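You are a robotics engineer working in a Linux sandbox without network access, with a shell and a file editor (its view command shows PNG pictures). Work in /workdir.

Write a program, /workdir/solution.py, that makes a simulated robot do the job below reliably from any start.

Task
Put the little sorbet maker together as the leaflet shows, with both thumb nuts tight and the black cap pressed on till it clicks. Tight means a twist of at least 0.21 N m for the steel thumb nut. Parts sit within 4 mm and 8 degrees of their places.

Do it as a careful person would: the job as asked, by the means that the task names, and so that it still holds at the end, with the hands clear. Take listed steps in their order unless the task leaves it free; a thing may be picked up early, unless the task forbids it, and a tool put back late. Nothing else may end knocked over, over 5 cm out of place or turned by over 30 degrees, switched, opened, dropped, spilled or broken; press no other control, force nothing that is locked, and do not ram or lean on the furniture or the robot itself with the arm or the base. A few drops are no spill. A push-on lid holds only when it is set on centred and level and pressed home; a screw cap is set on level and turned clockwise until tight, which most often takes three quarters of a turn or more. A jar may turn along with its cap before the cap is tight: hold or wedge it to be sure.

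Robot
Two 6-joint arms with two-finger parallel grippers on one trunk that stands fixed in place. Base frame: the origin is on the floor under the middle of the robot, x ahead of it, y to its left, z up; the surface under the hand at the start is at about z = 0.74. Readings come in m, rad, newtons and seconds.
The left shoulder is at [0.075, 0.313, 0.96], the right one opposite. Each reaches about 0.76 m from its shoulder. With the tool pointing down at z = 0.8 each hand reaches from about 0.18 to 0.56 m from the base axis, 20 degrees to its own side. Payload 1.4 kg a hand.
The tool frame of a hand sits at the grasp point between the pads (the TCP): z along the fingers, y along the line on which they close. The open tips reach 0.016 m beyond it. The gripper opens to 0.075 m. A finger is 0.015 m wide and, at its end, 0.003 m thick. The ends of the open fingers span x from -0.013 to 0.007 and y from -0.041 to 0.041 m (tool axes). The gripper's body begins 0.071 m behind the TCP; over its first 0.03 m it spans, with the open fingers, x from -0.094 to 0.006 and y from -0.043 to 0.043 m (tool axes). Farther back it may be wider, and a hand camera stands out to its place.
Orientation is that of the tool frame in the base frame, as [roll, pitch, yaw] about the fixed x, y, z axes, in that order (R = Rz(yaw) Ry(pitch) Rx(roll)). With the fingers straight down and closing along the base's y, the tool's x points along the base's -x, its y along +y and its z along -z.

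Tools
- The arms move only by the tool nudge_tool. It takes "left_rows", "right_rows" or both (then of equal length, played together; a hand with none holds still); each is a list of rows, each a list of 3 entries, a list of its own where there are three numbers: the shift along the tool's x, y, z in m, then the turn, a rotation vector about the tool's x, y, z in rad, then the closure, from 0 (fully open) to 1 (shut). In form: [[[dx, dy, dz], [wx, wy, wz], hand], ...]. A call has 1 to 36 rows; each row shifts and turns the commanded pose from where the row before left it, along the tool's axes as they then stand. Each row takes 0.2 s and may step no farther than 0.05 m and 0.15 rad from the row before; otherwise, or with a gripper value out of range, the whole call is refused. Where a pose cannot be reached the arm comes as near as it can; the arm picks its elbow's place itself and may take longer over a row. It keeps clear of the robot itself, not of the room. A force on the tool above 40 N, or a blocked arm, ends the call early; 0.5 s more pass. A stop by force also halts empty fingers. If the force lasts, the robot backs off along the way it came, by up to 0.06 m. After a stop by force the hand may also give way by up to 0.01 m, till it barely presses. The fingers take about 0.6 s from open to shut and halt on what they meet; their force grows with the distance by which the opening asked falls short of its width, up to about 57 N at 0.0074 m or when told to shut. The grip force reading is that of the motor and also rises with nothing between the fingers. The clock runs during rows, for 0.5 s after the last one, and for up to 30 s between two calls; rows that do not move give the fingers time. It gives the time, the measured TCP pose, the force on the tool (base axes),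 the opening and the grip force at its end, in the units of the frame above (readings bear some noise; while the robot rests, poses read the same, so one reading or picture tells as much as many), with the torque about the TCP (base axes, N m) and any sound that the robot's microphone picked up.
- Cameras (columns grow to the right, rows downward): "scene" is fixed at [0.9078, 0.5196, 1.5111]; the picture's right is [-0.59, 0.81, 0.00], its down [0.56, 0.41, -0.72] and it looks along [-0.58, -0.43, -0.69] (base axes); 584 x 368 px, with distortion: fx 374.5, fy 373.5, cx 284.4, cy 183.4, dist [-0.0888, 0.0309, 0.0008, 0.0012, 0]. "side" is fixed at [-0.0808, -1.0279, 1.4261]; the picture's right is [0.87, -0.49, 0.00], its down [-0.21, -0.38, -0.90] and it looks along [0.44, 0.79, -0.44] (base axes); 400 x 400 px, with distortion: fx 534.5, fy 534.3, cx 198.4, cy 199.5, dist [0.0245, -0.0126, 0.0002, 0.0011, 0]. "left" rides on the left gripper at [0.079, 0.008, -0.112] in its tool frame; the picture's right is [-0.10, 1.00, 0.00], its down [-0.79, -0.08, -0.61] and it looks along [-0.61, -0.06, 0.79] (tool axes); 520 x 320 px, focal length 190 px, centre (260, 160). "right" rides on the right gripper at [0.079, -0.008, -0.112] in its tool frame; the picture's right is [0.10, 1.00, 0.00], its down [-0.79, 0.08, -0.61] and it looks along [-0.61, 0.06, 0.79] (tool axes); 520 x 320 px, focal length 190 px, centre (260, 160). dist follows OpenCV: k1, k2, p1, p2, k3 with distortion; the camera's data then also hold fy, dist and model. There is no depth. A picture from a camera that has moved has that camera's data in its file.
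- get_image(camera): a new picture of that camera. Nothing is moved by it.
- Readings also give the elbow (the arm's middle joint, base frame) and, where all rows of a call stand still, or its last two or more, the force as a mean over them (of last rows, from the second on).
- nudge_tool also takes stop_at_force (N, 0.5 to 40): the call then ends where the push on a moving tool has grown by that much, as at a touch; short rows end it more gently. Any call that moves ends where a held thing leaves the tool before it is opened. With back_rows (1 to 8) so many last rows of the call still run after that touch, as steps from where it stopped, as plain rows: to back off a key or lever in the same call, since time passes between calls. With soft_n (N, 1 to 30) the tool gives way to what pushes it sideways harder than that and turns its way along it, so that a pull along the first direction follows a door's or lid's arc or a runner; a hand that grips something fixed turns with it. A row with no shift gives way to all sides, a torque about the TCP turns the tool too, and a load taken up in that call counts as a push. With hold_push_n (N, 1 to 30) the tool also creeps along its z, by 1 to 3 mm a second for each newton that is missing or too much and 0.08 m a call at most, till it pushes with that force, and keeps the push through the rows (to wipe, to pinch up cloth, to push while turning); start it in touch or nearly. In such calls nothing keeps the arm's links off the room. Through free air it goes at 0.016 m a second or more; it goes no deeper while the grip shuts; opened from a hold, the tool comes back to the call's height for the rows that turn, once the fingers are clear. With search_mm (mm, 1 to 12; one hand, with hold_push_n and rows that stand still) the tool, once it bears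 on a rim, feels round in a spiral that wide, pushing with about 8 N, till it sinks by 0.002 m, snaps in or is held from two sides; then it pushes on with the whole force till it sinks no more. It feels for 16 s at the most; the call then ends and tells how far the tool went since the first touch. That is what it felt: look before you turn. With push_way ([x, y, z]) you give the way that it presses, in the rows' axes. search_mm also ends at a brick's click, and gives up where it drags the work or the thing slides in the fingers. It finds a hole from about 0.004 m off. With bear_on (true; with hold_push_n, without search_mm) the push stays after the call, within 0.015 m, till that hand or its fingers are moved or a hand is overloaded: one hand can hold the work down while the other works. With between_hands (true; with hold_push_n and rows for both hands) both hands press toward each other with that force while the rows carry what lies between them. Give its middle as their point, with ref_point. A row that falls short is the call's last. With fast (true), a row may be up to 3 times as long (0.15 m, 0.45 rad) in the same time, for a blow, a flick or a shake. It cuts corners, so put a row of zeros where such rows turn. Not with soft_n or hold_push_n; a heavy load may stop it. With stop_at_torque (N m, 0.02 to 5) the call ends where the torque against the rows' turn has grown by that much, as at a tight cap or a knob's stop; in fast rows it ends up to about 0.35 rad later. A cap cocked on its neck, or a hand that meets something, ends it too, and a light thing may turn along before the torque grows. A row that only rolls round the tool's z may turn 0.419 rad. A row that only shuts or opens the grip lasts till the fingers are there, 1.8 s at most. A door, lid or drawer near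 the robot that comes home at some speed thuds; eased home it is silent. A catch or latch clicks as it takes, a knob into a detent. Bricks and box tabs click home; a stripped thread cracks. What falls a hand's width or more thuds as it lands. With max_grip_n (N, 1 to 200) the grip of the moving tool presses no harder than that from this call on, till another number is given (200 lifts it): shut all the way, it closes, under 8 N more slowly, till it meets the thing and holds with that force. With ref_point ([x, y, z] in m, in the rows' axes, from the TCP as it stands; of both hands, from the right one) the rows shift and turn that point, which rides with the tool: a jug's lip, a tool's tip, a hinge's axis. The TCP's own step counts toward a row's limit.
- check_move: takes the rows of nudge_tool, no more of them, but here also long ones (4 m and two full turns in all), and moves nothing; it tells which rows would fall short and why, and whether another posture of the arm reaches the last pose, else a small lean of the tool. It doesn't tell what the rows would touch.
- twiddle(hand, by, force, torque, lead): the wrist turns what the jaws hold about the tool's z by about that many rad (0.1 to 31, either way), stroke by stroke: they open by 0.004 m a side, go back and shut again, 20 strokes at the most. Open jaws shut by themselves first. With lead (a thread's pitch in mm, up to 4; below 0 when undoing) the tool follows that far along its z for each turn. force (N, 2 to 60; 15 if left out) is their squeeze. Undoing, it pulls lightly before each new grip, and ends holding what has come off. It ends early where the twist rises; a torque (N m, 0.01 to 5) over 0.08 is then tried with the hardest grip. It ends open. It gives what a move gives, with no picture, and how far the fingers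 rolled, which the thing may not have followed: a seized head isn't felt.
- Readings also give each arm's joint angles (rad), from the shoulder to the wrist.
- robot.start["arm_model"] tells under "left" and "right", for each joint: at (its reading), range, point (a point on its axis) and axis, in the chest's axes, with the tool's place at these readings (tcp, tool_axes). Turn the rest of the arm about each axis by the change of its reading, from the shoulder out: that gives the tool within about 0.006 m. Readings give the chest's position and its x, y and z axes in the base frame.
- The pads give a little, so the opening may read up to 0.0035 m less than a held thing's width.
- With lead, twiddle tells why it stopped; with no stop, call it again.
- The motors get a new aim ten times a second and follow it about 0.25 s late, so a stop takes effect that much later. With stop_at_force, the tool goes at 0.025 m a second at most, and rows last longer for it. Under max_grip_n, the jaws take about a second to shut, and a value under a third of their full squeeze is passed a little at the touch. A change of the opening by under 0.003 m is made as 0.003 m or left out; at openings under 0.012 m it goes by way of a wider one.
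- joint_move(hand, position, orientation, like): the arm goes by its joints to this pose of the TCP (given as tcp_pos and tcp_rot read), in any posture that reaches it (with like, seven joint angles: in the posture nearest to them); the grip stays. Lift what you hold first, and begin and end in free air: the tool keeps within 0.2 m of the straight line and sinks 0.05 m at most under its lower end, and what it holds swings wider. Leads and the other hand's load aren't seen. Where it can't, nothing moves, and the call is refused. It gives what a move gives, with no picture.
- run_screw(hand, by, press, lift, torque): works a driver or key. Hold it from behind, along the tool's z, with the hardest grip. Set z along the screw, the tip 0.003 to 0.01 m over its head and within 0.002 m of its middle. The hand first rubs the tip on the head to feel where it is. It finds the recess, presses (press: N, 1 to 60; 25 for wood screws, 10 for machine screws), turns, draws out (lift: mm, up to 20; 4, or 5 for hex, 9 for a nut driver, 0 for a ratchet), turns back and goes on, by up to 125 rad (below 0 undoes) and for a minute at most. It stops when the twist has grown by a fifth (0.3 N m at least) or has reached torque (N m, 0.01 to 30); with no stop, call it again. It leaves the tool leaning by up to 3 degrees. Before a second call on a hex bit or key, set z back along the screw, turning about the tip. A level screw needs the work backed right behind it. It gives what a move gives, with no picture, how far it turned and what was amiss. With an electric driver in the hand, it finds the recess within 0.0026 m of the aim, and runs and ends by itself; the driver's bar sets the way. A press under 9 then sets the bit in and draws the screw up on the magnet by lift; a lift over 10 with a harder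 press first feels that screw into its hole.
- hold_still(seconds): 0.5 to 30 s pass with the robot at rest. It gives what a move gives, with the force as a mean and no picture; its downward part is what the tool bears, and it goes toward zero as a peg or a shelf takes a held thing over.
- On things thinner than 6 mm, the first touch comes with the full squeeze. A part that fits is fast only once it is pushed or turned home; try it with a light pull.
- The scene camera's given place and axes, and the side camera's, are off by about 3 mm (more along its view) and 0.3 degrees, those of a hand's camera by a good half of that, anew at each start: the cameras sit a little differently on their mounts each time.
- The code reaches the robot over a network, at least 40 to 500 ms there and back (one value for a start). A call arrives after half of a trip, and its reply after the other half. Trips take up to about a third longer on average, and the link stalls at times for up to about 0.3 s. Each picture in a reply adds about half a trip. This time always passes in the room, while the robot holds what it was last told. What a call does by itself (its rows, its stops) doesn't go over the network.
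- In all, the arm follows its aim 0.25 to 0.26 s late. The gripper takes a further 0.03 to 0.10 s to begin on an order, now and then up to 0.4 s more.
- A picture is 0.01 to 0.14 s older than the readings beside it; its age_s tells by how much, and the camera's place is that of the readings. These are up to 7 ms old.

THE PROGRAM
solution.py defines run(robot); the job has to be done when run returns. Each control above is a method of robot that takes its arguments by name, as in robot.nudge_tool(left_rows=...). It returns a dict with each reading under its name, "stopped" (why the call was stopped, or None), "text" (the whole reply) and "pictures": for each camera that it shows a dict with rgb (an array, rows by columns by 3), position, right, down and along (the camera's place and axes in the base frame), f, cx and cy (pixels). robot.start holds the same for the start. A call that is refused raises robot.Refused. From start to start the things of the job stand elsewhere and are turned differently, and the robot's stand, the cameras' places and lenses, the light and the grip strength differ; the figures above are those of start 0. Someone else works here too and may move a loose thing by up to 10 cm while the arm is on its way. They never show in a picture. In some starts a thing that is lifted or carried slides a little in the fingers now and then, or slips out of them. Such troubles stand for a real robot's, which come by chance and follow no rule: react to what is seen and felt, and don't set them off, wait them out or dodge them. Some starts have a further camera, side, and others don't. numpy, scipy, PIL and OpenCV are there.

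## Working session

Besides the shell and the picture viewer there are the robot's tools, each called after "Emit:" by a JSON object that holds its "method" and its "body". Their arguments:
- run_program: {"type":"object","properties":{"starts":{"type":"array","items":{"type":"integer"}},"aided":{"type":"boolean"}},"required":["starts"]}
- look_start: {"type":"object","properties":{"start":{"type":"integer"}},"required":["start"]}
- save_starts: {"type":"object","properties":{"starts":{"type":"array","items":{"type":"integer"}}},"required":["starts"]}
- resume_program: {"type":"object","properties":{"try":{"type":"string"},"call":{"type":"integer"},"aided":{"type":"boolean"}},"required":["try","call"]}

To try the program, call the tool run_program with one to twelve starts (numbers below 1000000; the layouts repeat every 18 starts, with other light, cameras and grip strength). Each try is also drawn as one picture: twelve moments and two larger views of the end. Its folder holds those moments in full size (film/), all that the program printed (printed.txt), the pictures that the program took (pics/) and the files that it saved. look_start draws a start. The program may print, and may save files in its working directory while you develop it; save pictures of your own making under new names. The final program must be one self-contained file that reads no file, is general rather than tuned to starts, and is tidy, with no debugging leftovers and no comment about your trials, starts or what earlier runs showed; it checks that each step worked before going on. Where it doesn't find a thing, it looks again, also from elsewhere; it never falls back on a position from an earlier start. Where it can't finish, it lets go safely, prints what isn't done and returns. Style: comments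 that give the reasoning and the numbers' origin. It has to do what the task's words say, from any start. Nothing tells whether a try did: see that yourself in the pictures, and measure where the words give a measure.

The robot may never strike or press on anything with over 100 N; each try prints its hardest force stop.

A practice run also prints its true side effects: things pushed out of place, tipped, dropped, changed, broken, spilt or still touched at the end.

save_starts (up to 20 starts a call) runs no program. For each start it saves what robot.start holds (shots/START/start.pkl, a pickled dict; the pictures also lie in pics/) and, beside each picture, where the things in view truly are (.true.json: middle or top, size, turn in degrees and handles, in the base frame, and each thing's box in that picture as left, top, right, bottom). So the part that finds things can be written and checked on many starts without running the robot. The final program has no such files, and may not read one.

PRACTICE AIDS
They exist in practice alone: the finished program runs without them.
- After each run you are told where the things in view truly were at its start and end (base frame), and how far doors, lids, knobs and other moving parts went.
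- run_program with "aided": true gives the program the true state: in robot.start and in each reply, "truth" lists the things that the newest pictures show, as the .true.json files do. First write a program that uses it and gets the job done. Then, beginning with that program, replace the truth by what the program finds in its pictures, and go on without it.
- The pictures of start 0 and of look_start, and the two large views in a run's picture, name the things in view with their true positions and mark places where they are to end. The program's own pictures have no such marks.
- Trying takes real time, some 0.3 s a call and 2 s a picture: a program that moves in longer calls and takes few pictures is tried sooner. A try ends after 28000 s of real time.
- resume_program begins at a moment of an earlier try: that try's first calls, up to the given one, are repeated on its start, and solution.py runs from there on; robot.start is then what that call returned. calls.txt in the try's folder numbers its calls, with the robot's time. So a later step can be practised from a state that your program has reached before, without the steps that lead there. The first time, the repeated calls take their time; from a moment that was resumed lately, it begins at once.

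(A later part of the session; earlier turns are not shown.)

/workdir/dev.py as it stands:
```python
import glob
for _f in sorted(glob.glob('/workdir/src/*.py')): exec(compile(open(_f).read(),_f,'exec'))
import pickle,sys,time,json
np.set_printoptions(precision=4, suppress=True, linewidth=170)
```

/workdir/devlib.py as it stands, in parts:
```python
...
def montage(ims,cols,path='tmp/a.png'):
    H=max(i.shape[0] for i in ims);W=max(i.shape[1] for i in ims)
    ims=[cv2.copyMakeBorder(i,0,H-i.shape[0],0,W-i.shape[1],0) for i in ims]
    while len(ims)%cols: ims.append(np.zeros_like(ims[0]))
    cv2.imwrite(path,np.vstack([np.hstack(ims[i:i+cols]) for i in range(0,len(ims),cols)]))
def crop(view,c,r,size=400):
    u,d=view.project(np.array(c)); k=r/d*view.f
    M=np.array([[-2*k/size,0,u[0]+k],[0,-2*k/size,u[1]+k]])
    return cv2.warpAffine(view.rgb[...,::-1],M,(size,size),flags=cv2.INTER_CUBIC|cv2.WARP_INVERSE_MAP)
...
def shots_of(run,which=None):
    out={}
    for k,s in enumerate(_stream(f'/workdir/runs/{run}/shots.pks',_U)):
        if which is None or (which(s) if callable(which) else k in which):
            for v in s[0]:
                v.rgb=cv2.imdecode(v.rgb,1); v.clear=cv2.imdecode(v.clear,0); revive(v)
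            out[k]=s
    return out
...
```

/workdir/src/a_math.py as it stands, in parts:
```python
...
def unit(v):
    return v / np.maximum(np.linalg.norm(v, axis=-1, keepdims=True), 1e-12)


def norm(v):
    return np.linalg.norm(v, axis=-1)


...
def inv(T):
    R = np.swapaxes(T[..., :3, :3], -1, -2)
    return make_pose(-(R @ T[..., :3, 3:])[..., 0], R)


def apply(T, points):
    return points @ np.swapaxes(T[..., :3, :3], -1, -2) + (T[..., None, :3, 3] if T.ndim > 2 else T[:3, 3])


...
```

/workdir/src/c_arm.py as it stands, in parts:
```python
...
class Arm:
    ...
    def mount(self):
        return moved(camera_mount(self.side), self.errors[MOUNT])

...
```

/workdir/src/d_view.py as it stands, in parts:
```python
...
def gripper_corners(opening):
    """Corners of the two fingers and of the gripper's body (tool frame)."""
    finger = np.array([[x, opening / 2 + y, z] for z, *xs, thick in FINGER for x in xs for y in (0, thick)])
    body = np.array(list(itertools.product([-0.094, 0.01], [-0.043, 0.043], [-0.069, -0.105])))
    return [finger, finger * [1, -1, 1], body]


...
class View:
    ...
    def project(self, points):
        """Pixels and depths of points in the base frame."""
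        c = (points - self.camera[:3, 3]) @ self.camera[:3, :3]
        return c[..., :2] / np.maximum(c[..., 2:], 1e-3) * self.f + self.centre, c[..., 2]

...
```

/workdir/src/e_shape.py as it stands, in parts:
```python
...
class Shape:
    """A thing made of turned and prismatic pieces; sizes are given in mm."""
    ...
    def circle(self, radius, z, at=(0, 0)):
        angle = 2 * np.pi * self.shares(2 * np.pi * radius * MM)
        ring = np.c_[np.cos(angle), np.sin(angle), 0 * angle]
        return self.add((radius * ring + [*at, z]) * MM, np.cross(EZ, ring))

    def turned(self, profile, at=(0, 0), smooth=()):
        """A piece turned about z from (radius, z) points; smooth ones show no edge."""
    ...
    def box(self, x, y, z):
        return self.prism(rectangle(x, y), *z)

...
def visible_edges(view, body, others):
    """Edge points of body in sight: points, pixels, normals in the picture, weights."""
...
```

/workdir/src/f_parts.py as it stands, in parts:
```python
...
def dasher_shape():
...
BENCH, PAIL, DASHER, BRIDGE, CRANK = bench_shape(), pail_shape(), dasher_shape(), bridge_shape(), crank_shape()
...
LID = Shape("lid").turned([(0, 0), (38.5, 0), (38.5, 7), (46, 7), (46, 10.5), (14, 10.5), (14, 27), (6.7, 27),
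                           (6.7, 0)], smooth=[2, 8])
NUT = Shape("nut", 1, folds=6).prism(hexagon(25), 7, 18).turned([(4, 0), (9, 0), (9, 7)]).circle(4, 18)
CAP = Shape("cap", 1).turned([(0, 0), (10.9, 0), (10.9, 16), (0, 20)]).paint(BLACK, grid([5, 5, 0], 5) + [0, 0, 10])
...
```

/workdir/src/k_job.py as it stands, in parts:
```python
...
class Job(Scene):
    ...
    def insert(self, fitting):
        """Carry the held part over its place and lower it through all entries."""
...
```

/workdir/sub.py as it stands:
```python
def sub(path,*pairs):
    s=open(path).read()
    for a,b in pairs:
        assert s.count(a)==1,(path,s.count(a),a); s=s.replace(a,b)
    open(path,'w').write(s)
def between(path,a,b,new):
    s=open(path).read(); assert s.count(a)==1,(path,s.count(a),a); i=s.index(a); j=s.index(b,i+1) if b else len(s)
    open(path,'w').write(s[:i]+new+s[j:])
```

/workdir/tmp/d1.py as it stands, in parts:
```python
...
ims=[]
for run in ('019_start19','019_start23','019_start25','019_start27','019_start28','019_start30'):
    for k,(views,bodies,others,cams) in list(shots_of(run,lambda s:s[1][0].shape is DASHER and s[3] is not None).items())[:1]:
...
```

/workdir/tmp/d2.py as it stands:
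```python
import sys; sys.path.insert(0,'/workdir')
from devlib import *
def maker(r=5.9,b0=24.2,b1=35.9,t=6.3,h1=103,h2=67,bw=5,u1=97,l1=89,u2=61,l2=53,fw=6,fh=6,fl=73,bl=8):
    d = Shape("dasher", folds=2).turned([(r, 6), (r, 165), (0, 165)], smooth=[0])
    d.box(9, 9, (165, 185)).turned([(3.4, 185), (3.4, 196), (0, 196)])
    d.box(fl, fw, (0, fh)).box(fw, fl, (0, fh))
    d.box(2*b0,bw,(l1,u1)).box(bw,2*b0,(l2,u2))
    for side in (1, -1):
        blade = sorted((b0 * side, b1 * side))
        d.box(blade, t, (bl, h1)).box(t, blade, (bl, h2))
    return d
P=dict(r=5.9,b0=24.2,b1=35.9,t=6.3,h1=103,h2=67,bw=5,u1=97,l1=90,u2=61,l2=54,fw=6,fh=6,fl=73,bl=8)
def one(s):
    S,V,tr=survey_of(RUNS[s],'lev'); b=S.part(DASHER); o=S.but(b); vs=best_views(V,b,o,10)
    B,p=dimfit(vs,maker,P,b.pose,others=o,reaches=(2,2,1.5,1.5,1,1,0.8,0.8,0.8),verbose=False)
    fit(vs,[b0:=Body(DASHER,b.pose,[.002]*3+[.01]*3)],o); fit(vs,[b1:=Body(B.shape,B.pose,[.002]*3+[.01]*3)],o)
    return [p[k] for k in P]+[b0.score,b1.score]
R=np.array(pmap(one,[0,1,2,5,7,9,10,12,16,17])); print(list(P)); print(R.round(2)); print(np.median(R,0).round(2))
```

View /workdir/tmp/a.png

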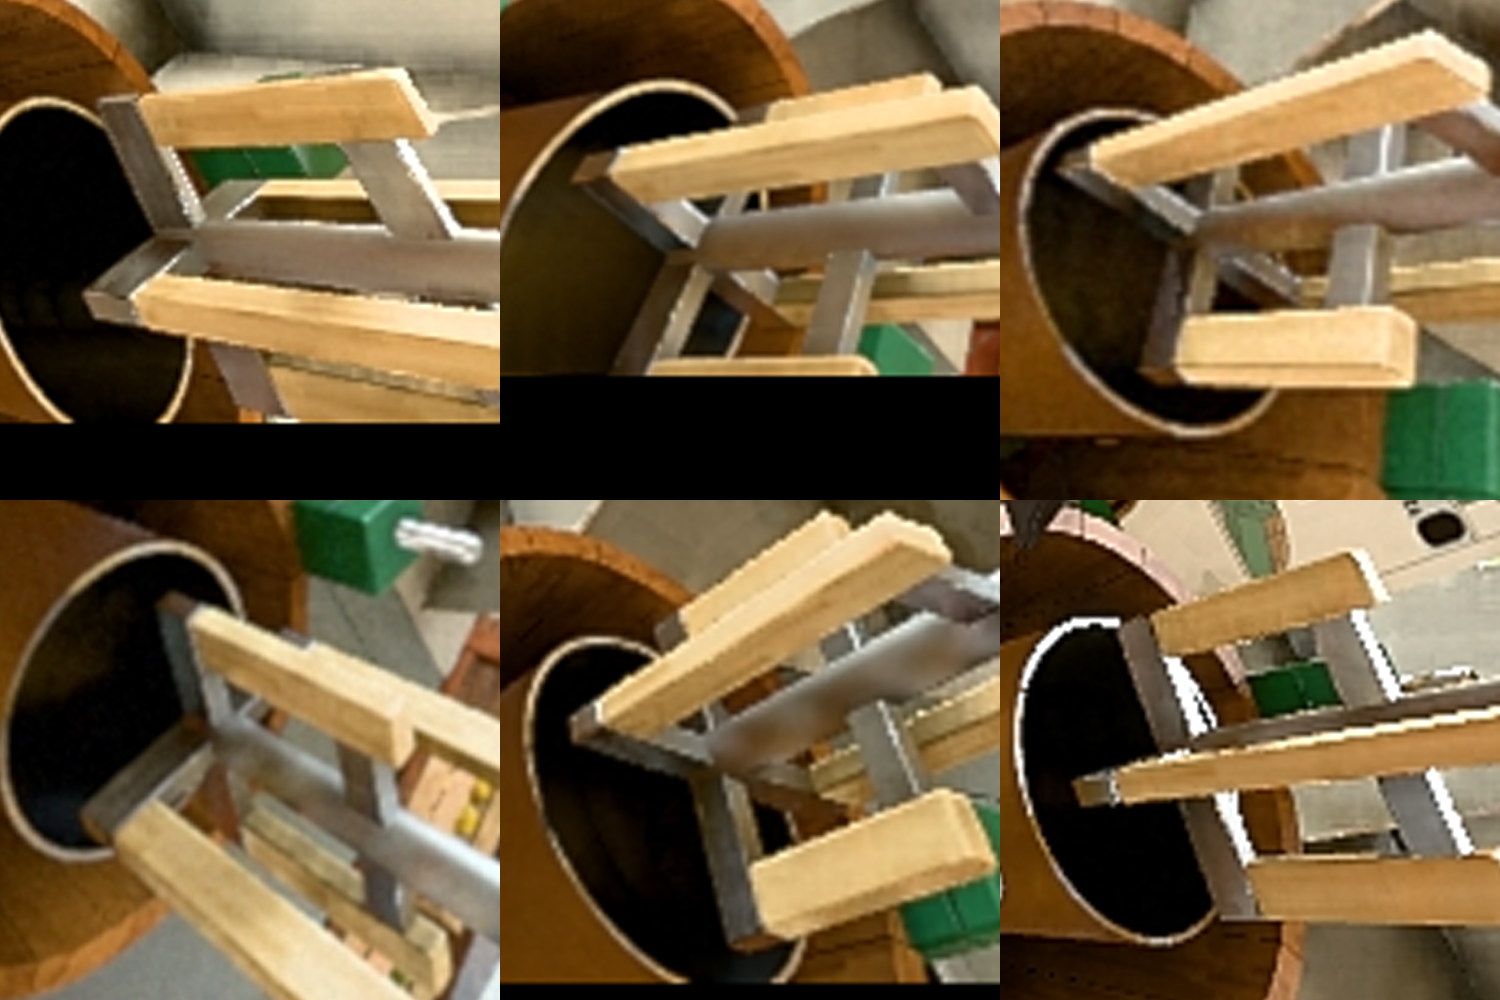

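```bash
cd /workdir && sed -i 's/^P=dict.*/P=dict(r=5.8,b0=24.3,b1=36.1,t=6.4,h1=102.8,h2=66.7,bw=5.3,u1=96.8,l1=88,u2=61,l2=52.2,fw=6,fh=11.5,fl=73,bl=11.5)/' tmp/d2.py && python3 tmp/d2.py | tail -4 && sed -n 1,40p tmp/n9.py
```

```text
 [  5.86  24.35  36.22   6.12 102.04  65.66   5.15  95.85  86.63  59.66  50.73   6.12  11.56  71.94  12.4    0.63   0.7 ]
 [  5.81  24.44  36.1    6.35 101.91  65.94   5.28  95.64  87.2   59.94  50.8    5.86  11.23  72.41  11.48   0.69   0.75]
 [  5.57  24.33  36.14   6.63 101.63  66.26   6.36  96.24  87.82  60.05  59.89   6.1   11.54  72.    12.75   0.61   0.66]]
[  5.78  24.36  36.16   6.38 101.88  65.81   5.35  95.83  87.06  59.93  51.12   6.04  11.55  72.19  12.32   0.64   0.71]
import sys; sys.path.insert(0,'/workdir')
from devlib import *
def one(name):
    S,V,tr=survey_of(name); W=V[:24]
    plan,found=Plan(W,*AREA),[]
    for shape in (BENCH,PAIL,CAN,LID,DASHER): found.append(find(plan,shape,found))
    level(S.arms,W,S.tracks,found); S.things=found; plan=Plan(W,*AREA)
    for shape in (BRIDGE,CRANK,CAP,NUT,NUT): S.things.append(find(plan,shape,S.things))
    save_stage(name,'lev',S,V)
    print(name,' '.join('%s %.2f %s'%(b.shape.name,b.score,np.round(miss(b,tr)*1e3).astype(int) if b.shape is not BENCH else '') for b in S.things),flush=True)
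names=sys.argv[1:] or list(RUNS.values())
pmap(one,names)
```

```bash
cd /workdir && python3 - <<'E'
from sub import *
between('src/f_parts.py','def dasher_shape():','def bridge_shape','''def dasher_shape():
    dasher = Shape("dasher", folds=2).turned([(5.8, 12), (5.8, 165), (0, 165)], smooth=[0])
    dasher.box(9, 9, (165, 185)).turned([(3.4, 185), (3.4, 196), (0, 196)])
    dasher.box(72, 6, (0, 12)).box(6, 72, (0, 12)).box(48.6, 5.3, (87, 96)).box(5.3, 48.6, (51, 60))
    for side in (1, -1):
        blade = sorted((24.3 * side, 36.1 * side))
        dasher.box(blade, 6.4, (12, 102)).box(6.4, blade, (12, 66))
    return dasher


''')
E
cat > tmp/d3.py <<'E'
import sys; sys.path.insert(0,'/workdir')
from devlib import *
# big crops of own views of held small parts, with finger model corners
ims=[]
for run,shape in (('019_start23',NUT),('019_start27',NUT),('019_start28',NUT),('019_start25',NUT),('019_start23',CAP),('019_start27',CAP),('019_start27',LID),('019_start27',CRANK)):
    S=shots_of(run,lambda s:s[1][0].shape is shape and len(s[0])==1 and s[0][0].opening<.03)
    k=list(S)[0]; v=S[k][0][0]; b=S[k][1][0]
    size=450; r=.028; c=apply(v.tool,np.array([-.002,0,-.002])); u,d=v.project(c); kk=r/d*v.f
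    im=crop(v,c,r,size)
    def P(q): return tuple(np.round((u+kk-q)*size/(2*kk)).astype(int).tolist())
    for cs in gripper_corners(v.opening)[:2]:
        h=cv2.convexHull(np.array([P(q) for q in v.project(apply(v.tool,cs))[0]])); cv2.polylines(im,[h],True,(0,255,255),1)
    for q in visible_edges(v,b,[])[1]: cv2.circle(im,P(q),1,(255,0,255),-1)
    cv2.putText(im,'%s %d %.4f'%(run[-2:],k,v.opening),(3,14),0,.5,(0,255,255)); ims.append(im)
montage(ims,4)
E
python3 tmp/d3.py
```

```text
(no output)
```

View /workdir/tmp/a.png

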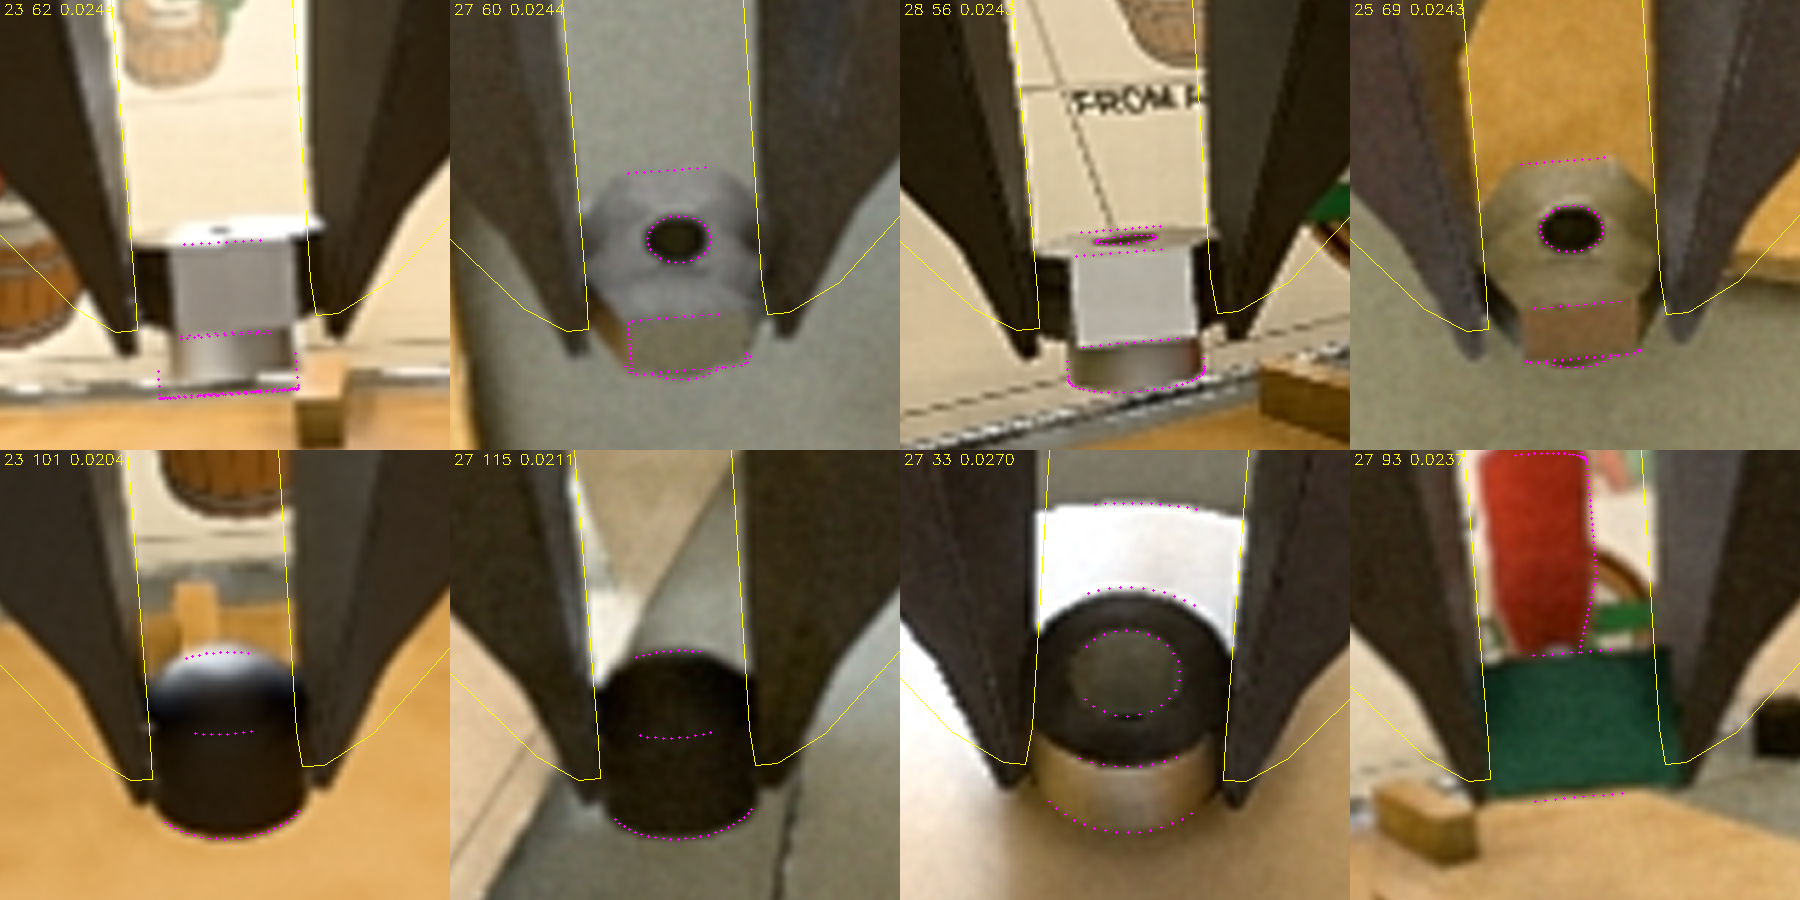

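```bash
cd /workdir && cut -c1-170 runs/019_start19/log.txt | awk '/checkpoint 2lid/{p=1} p' | grep -v 'measured \(can\|lid\|dasher\)' | head -40; cat > tmp/d4.py <<'E'
import sys; sys.path.insert(0,'/workdir')
from devlib import *
ims=[]
for run in ('019_start23','019_start27','019_start28','019_start25','019_start19'):
    S=shots_of(run,lambda s:s[3] is not None and s[1][0].shape in (NUT,CAP,CRANK,LID,DASHER))
    L=[]
    for k,(views,bodies,others,cams) in S.items():
        own,side=views; own.camera,side.camera=cams; tool=own.camera@inv(own.arm.mount())
        d=tool[:3,3]-side.camera[:3,3]; L.append((abs(unit(d)@tool[:3,1])**4/norm(d),k,tool))
    for _,k,tool in sorted(L,key=lambda x:-x[0])[:2]:
        own,v=S[k][0]; size=450; r=.035; c=apply(tool,np.array([0,0,-.005])); u,d=v.project(c); kk=r/d*v.f
        im=crop(v,c,r,size); im=np.uint8(255*(im/255.)**.6)
        def P(q): return tuple(np.round((u+kk-q)*size/(2*kk)).astype(int).tolist())
        for cs in gripper_corners(own.opening)[:2]:
            h=cv2.convexHull(np.array([P(q) for q in v.project(apply(tool,cs))[0]])); cv2.polylines(im,[h],True,(0,255,255),1)
        cv2.putText(im,'%s %d %.4f'%(run[-2:],k,own.opening),(3,14),0,.5,(0,255,255)); ims.append(im)
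montage(ims[:8],4)
E
python3 tmp/d4.py
```

```text
== checkpoint 2lid call 157 t 318.8 real 507
bridge left 1.0 direct True width 30.0 pitch 36 t 330.1
  sighted bridge [-0.4, -1.6, -0.5, -0.2, -0.8, 1.5] 0.81 134
[41]  sighted bridge [1.1, 0.5, 0.0, -0.9, -0.8, -2.6] 0.85 253
[42]   arrive [-1.5, 1.1, -0.3, -1.3, 1.4, 3.1] [2.9, -6.1, 13.5, -5.9, -1.2, -0.2] [0.9, 0.8, -0.0, -0.9, -0.8, -0.3]
  at pick [-0.2, -0.8, -1.1] [0.2, 0.8, 1.1, -2.4, -2.4, 3.2]
  closed [0.2, 0.3, 1.0, -2.2, -1.5, 4.6] 0.0299 55.9
  lifted [-0.1, -2.1, -4.3, -3.1, 6.1, -2.3] 0.0299 [-1.6, -0.5, -6.9]
      T 172 bridge [0.565, 0.275, 0.794] -90.0 0 [0.787, 0.8]
  grip [0.4, 0.3, 0.6, -4.7, -6.4, 1.2] 0.83 102 0.0299
[43]   >> 356.7 stopped in row 5 (left hand): the held thing left the tool; the commanded pose is now the measured one ['stopped in row 5 (left hand): the held thing left
Trouble: the left arm did not get where it was sent (stopped in row 5 (left hand): the held thing left the tool; the commanded pose is now the measured one) t 358.3
      T 182 bridge [0.567, 0.274, 0.766] -86.0 0 [0.76, 0.772]
  locate bridge 0.02 [2.7, 4.3, -32.6, 10.4, 5.3, 80.3] 0.7641251610317834
[44]bridge left 1.5 direct True width 30.0 pitch 36 t 396.8
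  sighted bridge [-1.9, -5.9, 0.4, -1.1, -0.5, 1.7] 0.83 137
[45]  sighted bridge [0.6, 0.7, 1.5, -0.2, -0.4, -2.0] 0.85 258
[46]   arrive [-0.7, -0.4, 0.5, 5.0, 0.6, -0.7] [-2.3, -4.6, 5.5, -1.9, 5.0, -2.0] [0.6, 2.6, -1.6, 2.3, 0.1, 0.6]
  at pick [0.5, 0.0, -0.1] [-0.5, -0.0, 0.1, 4.9, 0.7, -0.8]
  closed [-0.6, -0.8, -0.7, -0.0, 1.1, 1.0] 0.0299 56.0
  lifted [-0.5, -1.3, -4.1, -3.9, 11.9, -0.2] 0.0299 [-0.4, -0.4, -7.0]
      T 198 bridge [0.566, 0.274, 0.795] -86.0 1 [0.789, 0.802]
  grip [-0.4, 0.8, 0.4, -3.5, -9.3, -0.0] 0.82 103 0.0299
[47]      T 200 bridge [0.441, 0.01, 0.984] -7.0 1 [0.978, 0.991]
  sighted pail [-0.1, 0.6, 0.6, -0.2, 0.2, 0.1] 0.81 168
[48]  grip [-0.0, 0.0, 0.3, -4.9, 1.9, -0.1] 0.8 102 0.0299
[49]  observer options 50 [ 0.01 -0.    0.45  0.94  0.66  1.4 ] [-168.0, -148.2, 188.6] 1.1
      T 204 bridge [0.483, -0.028, 0.981] -7.0 1 [0.974, 0.988]
  grip [0.1, -0.0, -0.0, -4.8, -0.4, -0.2] 0.81 102 0.0299
[50]  sighted pail [-0.1, 0.0, 0.2, -0.7, 0.3, 0.0] 0.85 113
[51]  measured bridge [-0.2, -0.0, -0.0, 13.3, 1.0, -1.8] 0.78 235 [-0.7, 1.4, 236.2, 4.8, 5.5, -9.8]
  measured pail [0.2, -0.0, 0.1, -0.1, 0.0, 7.5] 0.69 610 ([479.5, -22.4, 739.9], 0.1, [-0.9, 0.1, -0.3, 2.5, -2.0, -5.0])
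[52]   arrive [1.8, -0.9, -3.9, 2.9, -0.5, 0.6] [0.1, 9.7, -0.6, -7.9, 2.4, 0.9] [0.6, 3.1, -1.7, 3.8, 0.5, 1.0]
  sink dasher 196.0 -8.0
  sink dasher 185.0 -3.4
  sink dasher 185.0 -8.8
   arrive [2.1, -0.0, -2.1, -2.1, 2.9, -0.7] [4.2, 7.6, -4.6, -3.2, -5.5, 2.6] [0.6, 2.1, -1.7, 4.6, 0.3, 0.9]
      T 211 bridge [0.485, -0.027, 0.942] -6.0 1 [0.936, 0.948]
  grip [-0.6, 0.3, -1.3, 4.2, -11.9, 5.4] 0.72 99 0.0299
[53]  sighted pail [0.2, -0.2, 0.4, 0.2, 0.7, -0.0] 0.89 196
```

View /workdir/tmp/a.png

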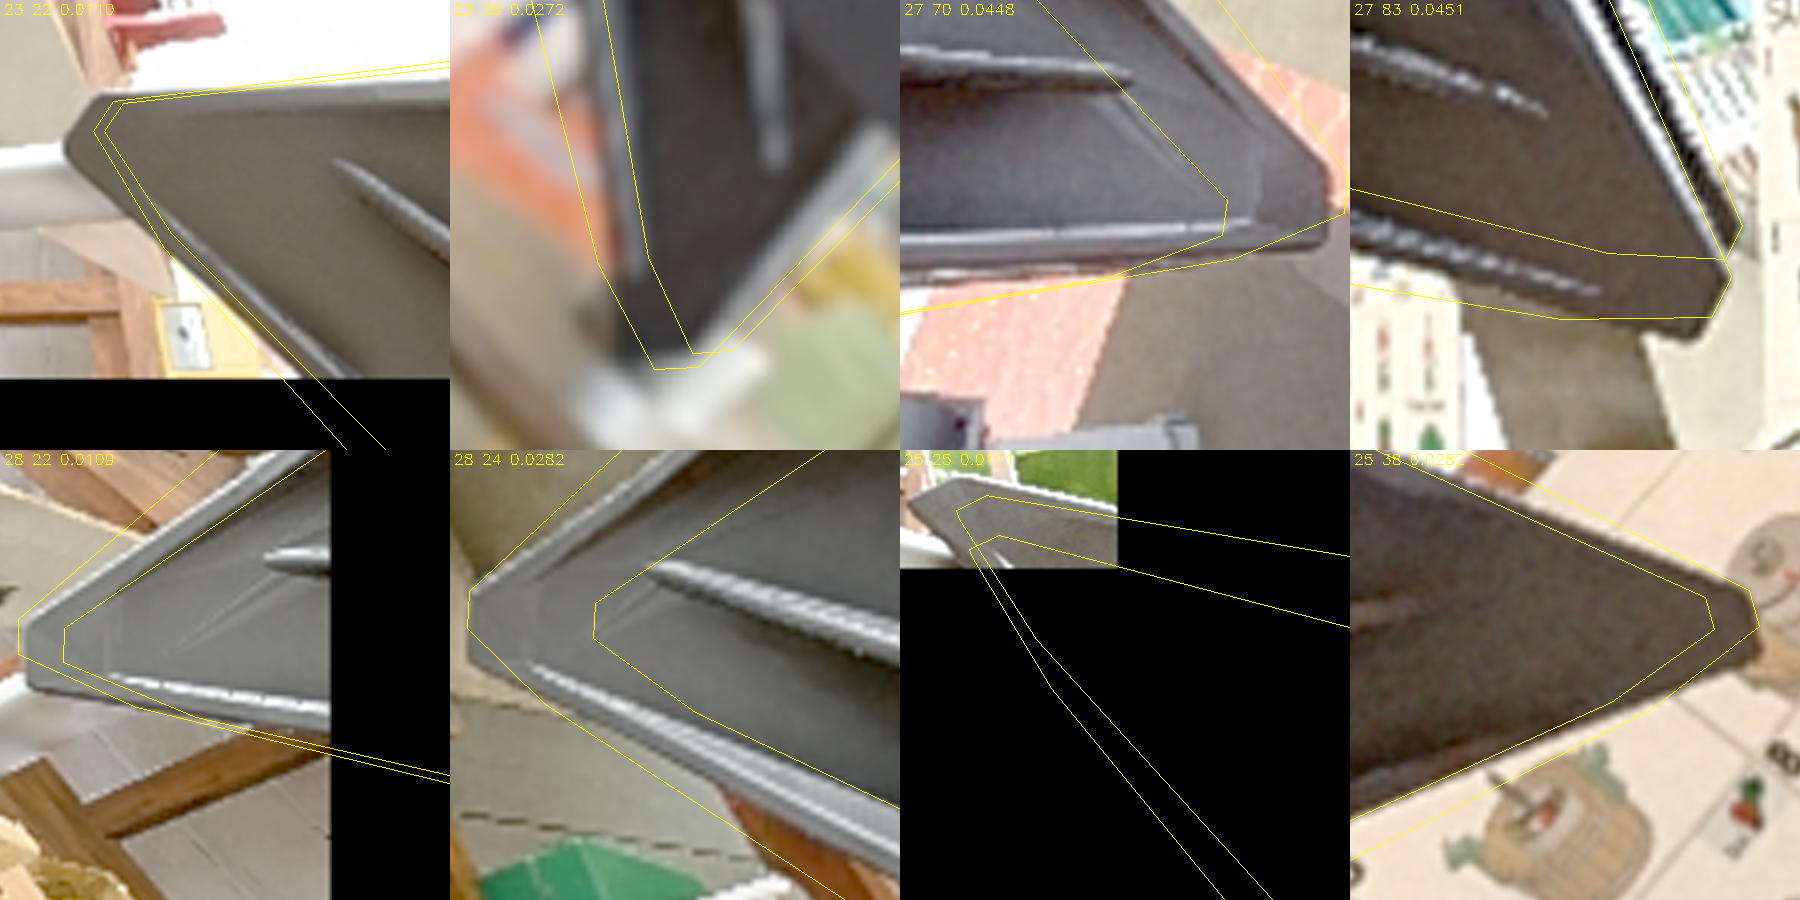

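```bash
cd /workdir && wc -l src/*.py && ls
```

```text
   116 src/a_math.py
    74 src/b_kin.py
   185 src/c_arm.py
   231 src/d_view.py
   204 src/e_shape.py
    85 src/f_parts.py
   224 src/g_fit.py
    67 src/h_find.py
   119 src/h_plan.py
   137 src/i_grasp.py
   287 src/j_scene.py
   497 src/k_job.py
  2226 total
__pycache__
ba0.py
base.py
build.sh
dev.py
devlib.py
fit0.py
kin.py
mock.py
mont.py
pics
rec.py
runs
shots
solution.py
src
src_bak1
start0
sub.py
t1.py
t2.py
t3.py
t4.py
t5.py
t6.py
t7.py
t8.py
t9.py
tmp
up.py
```

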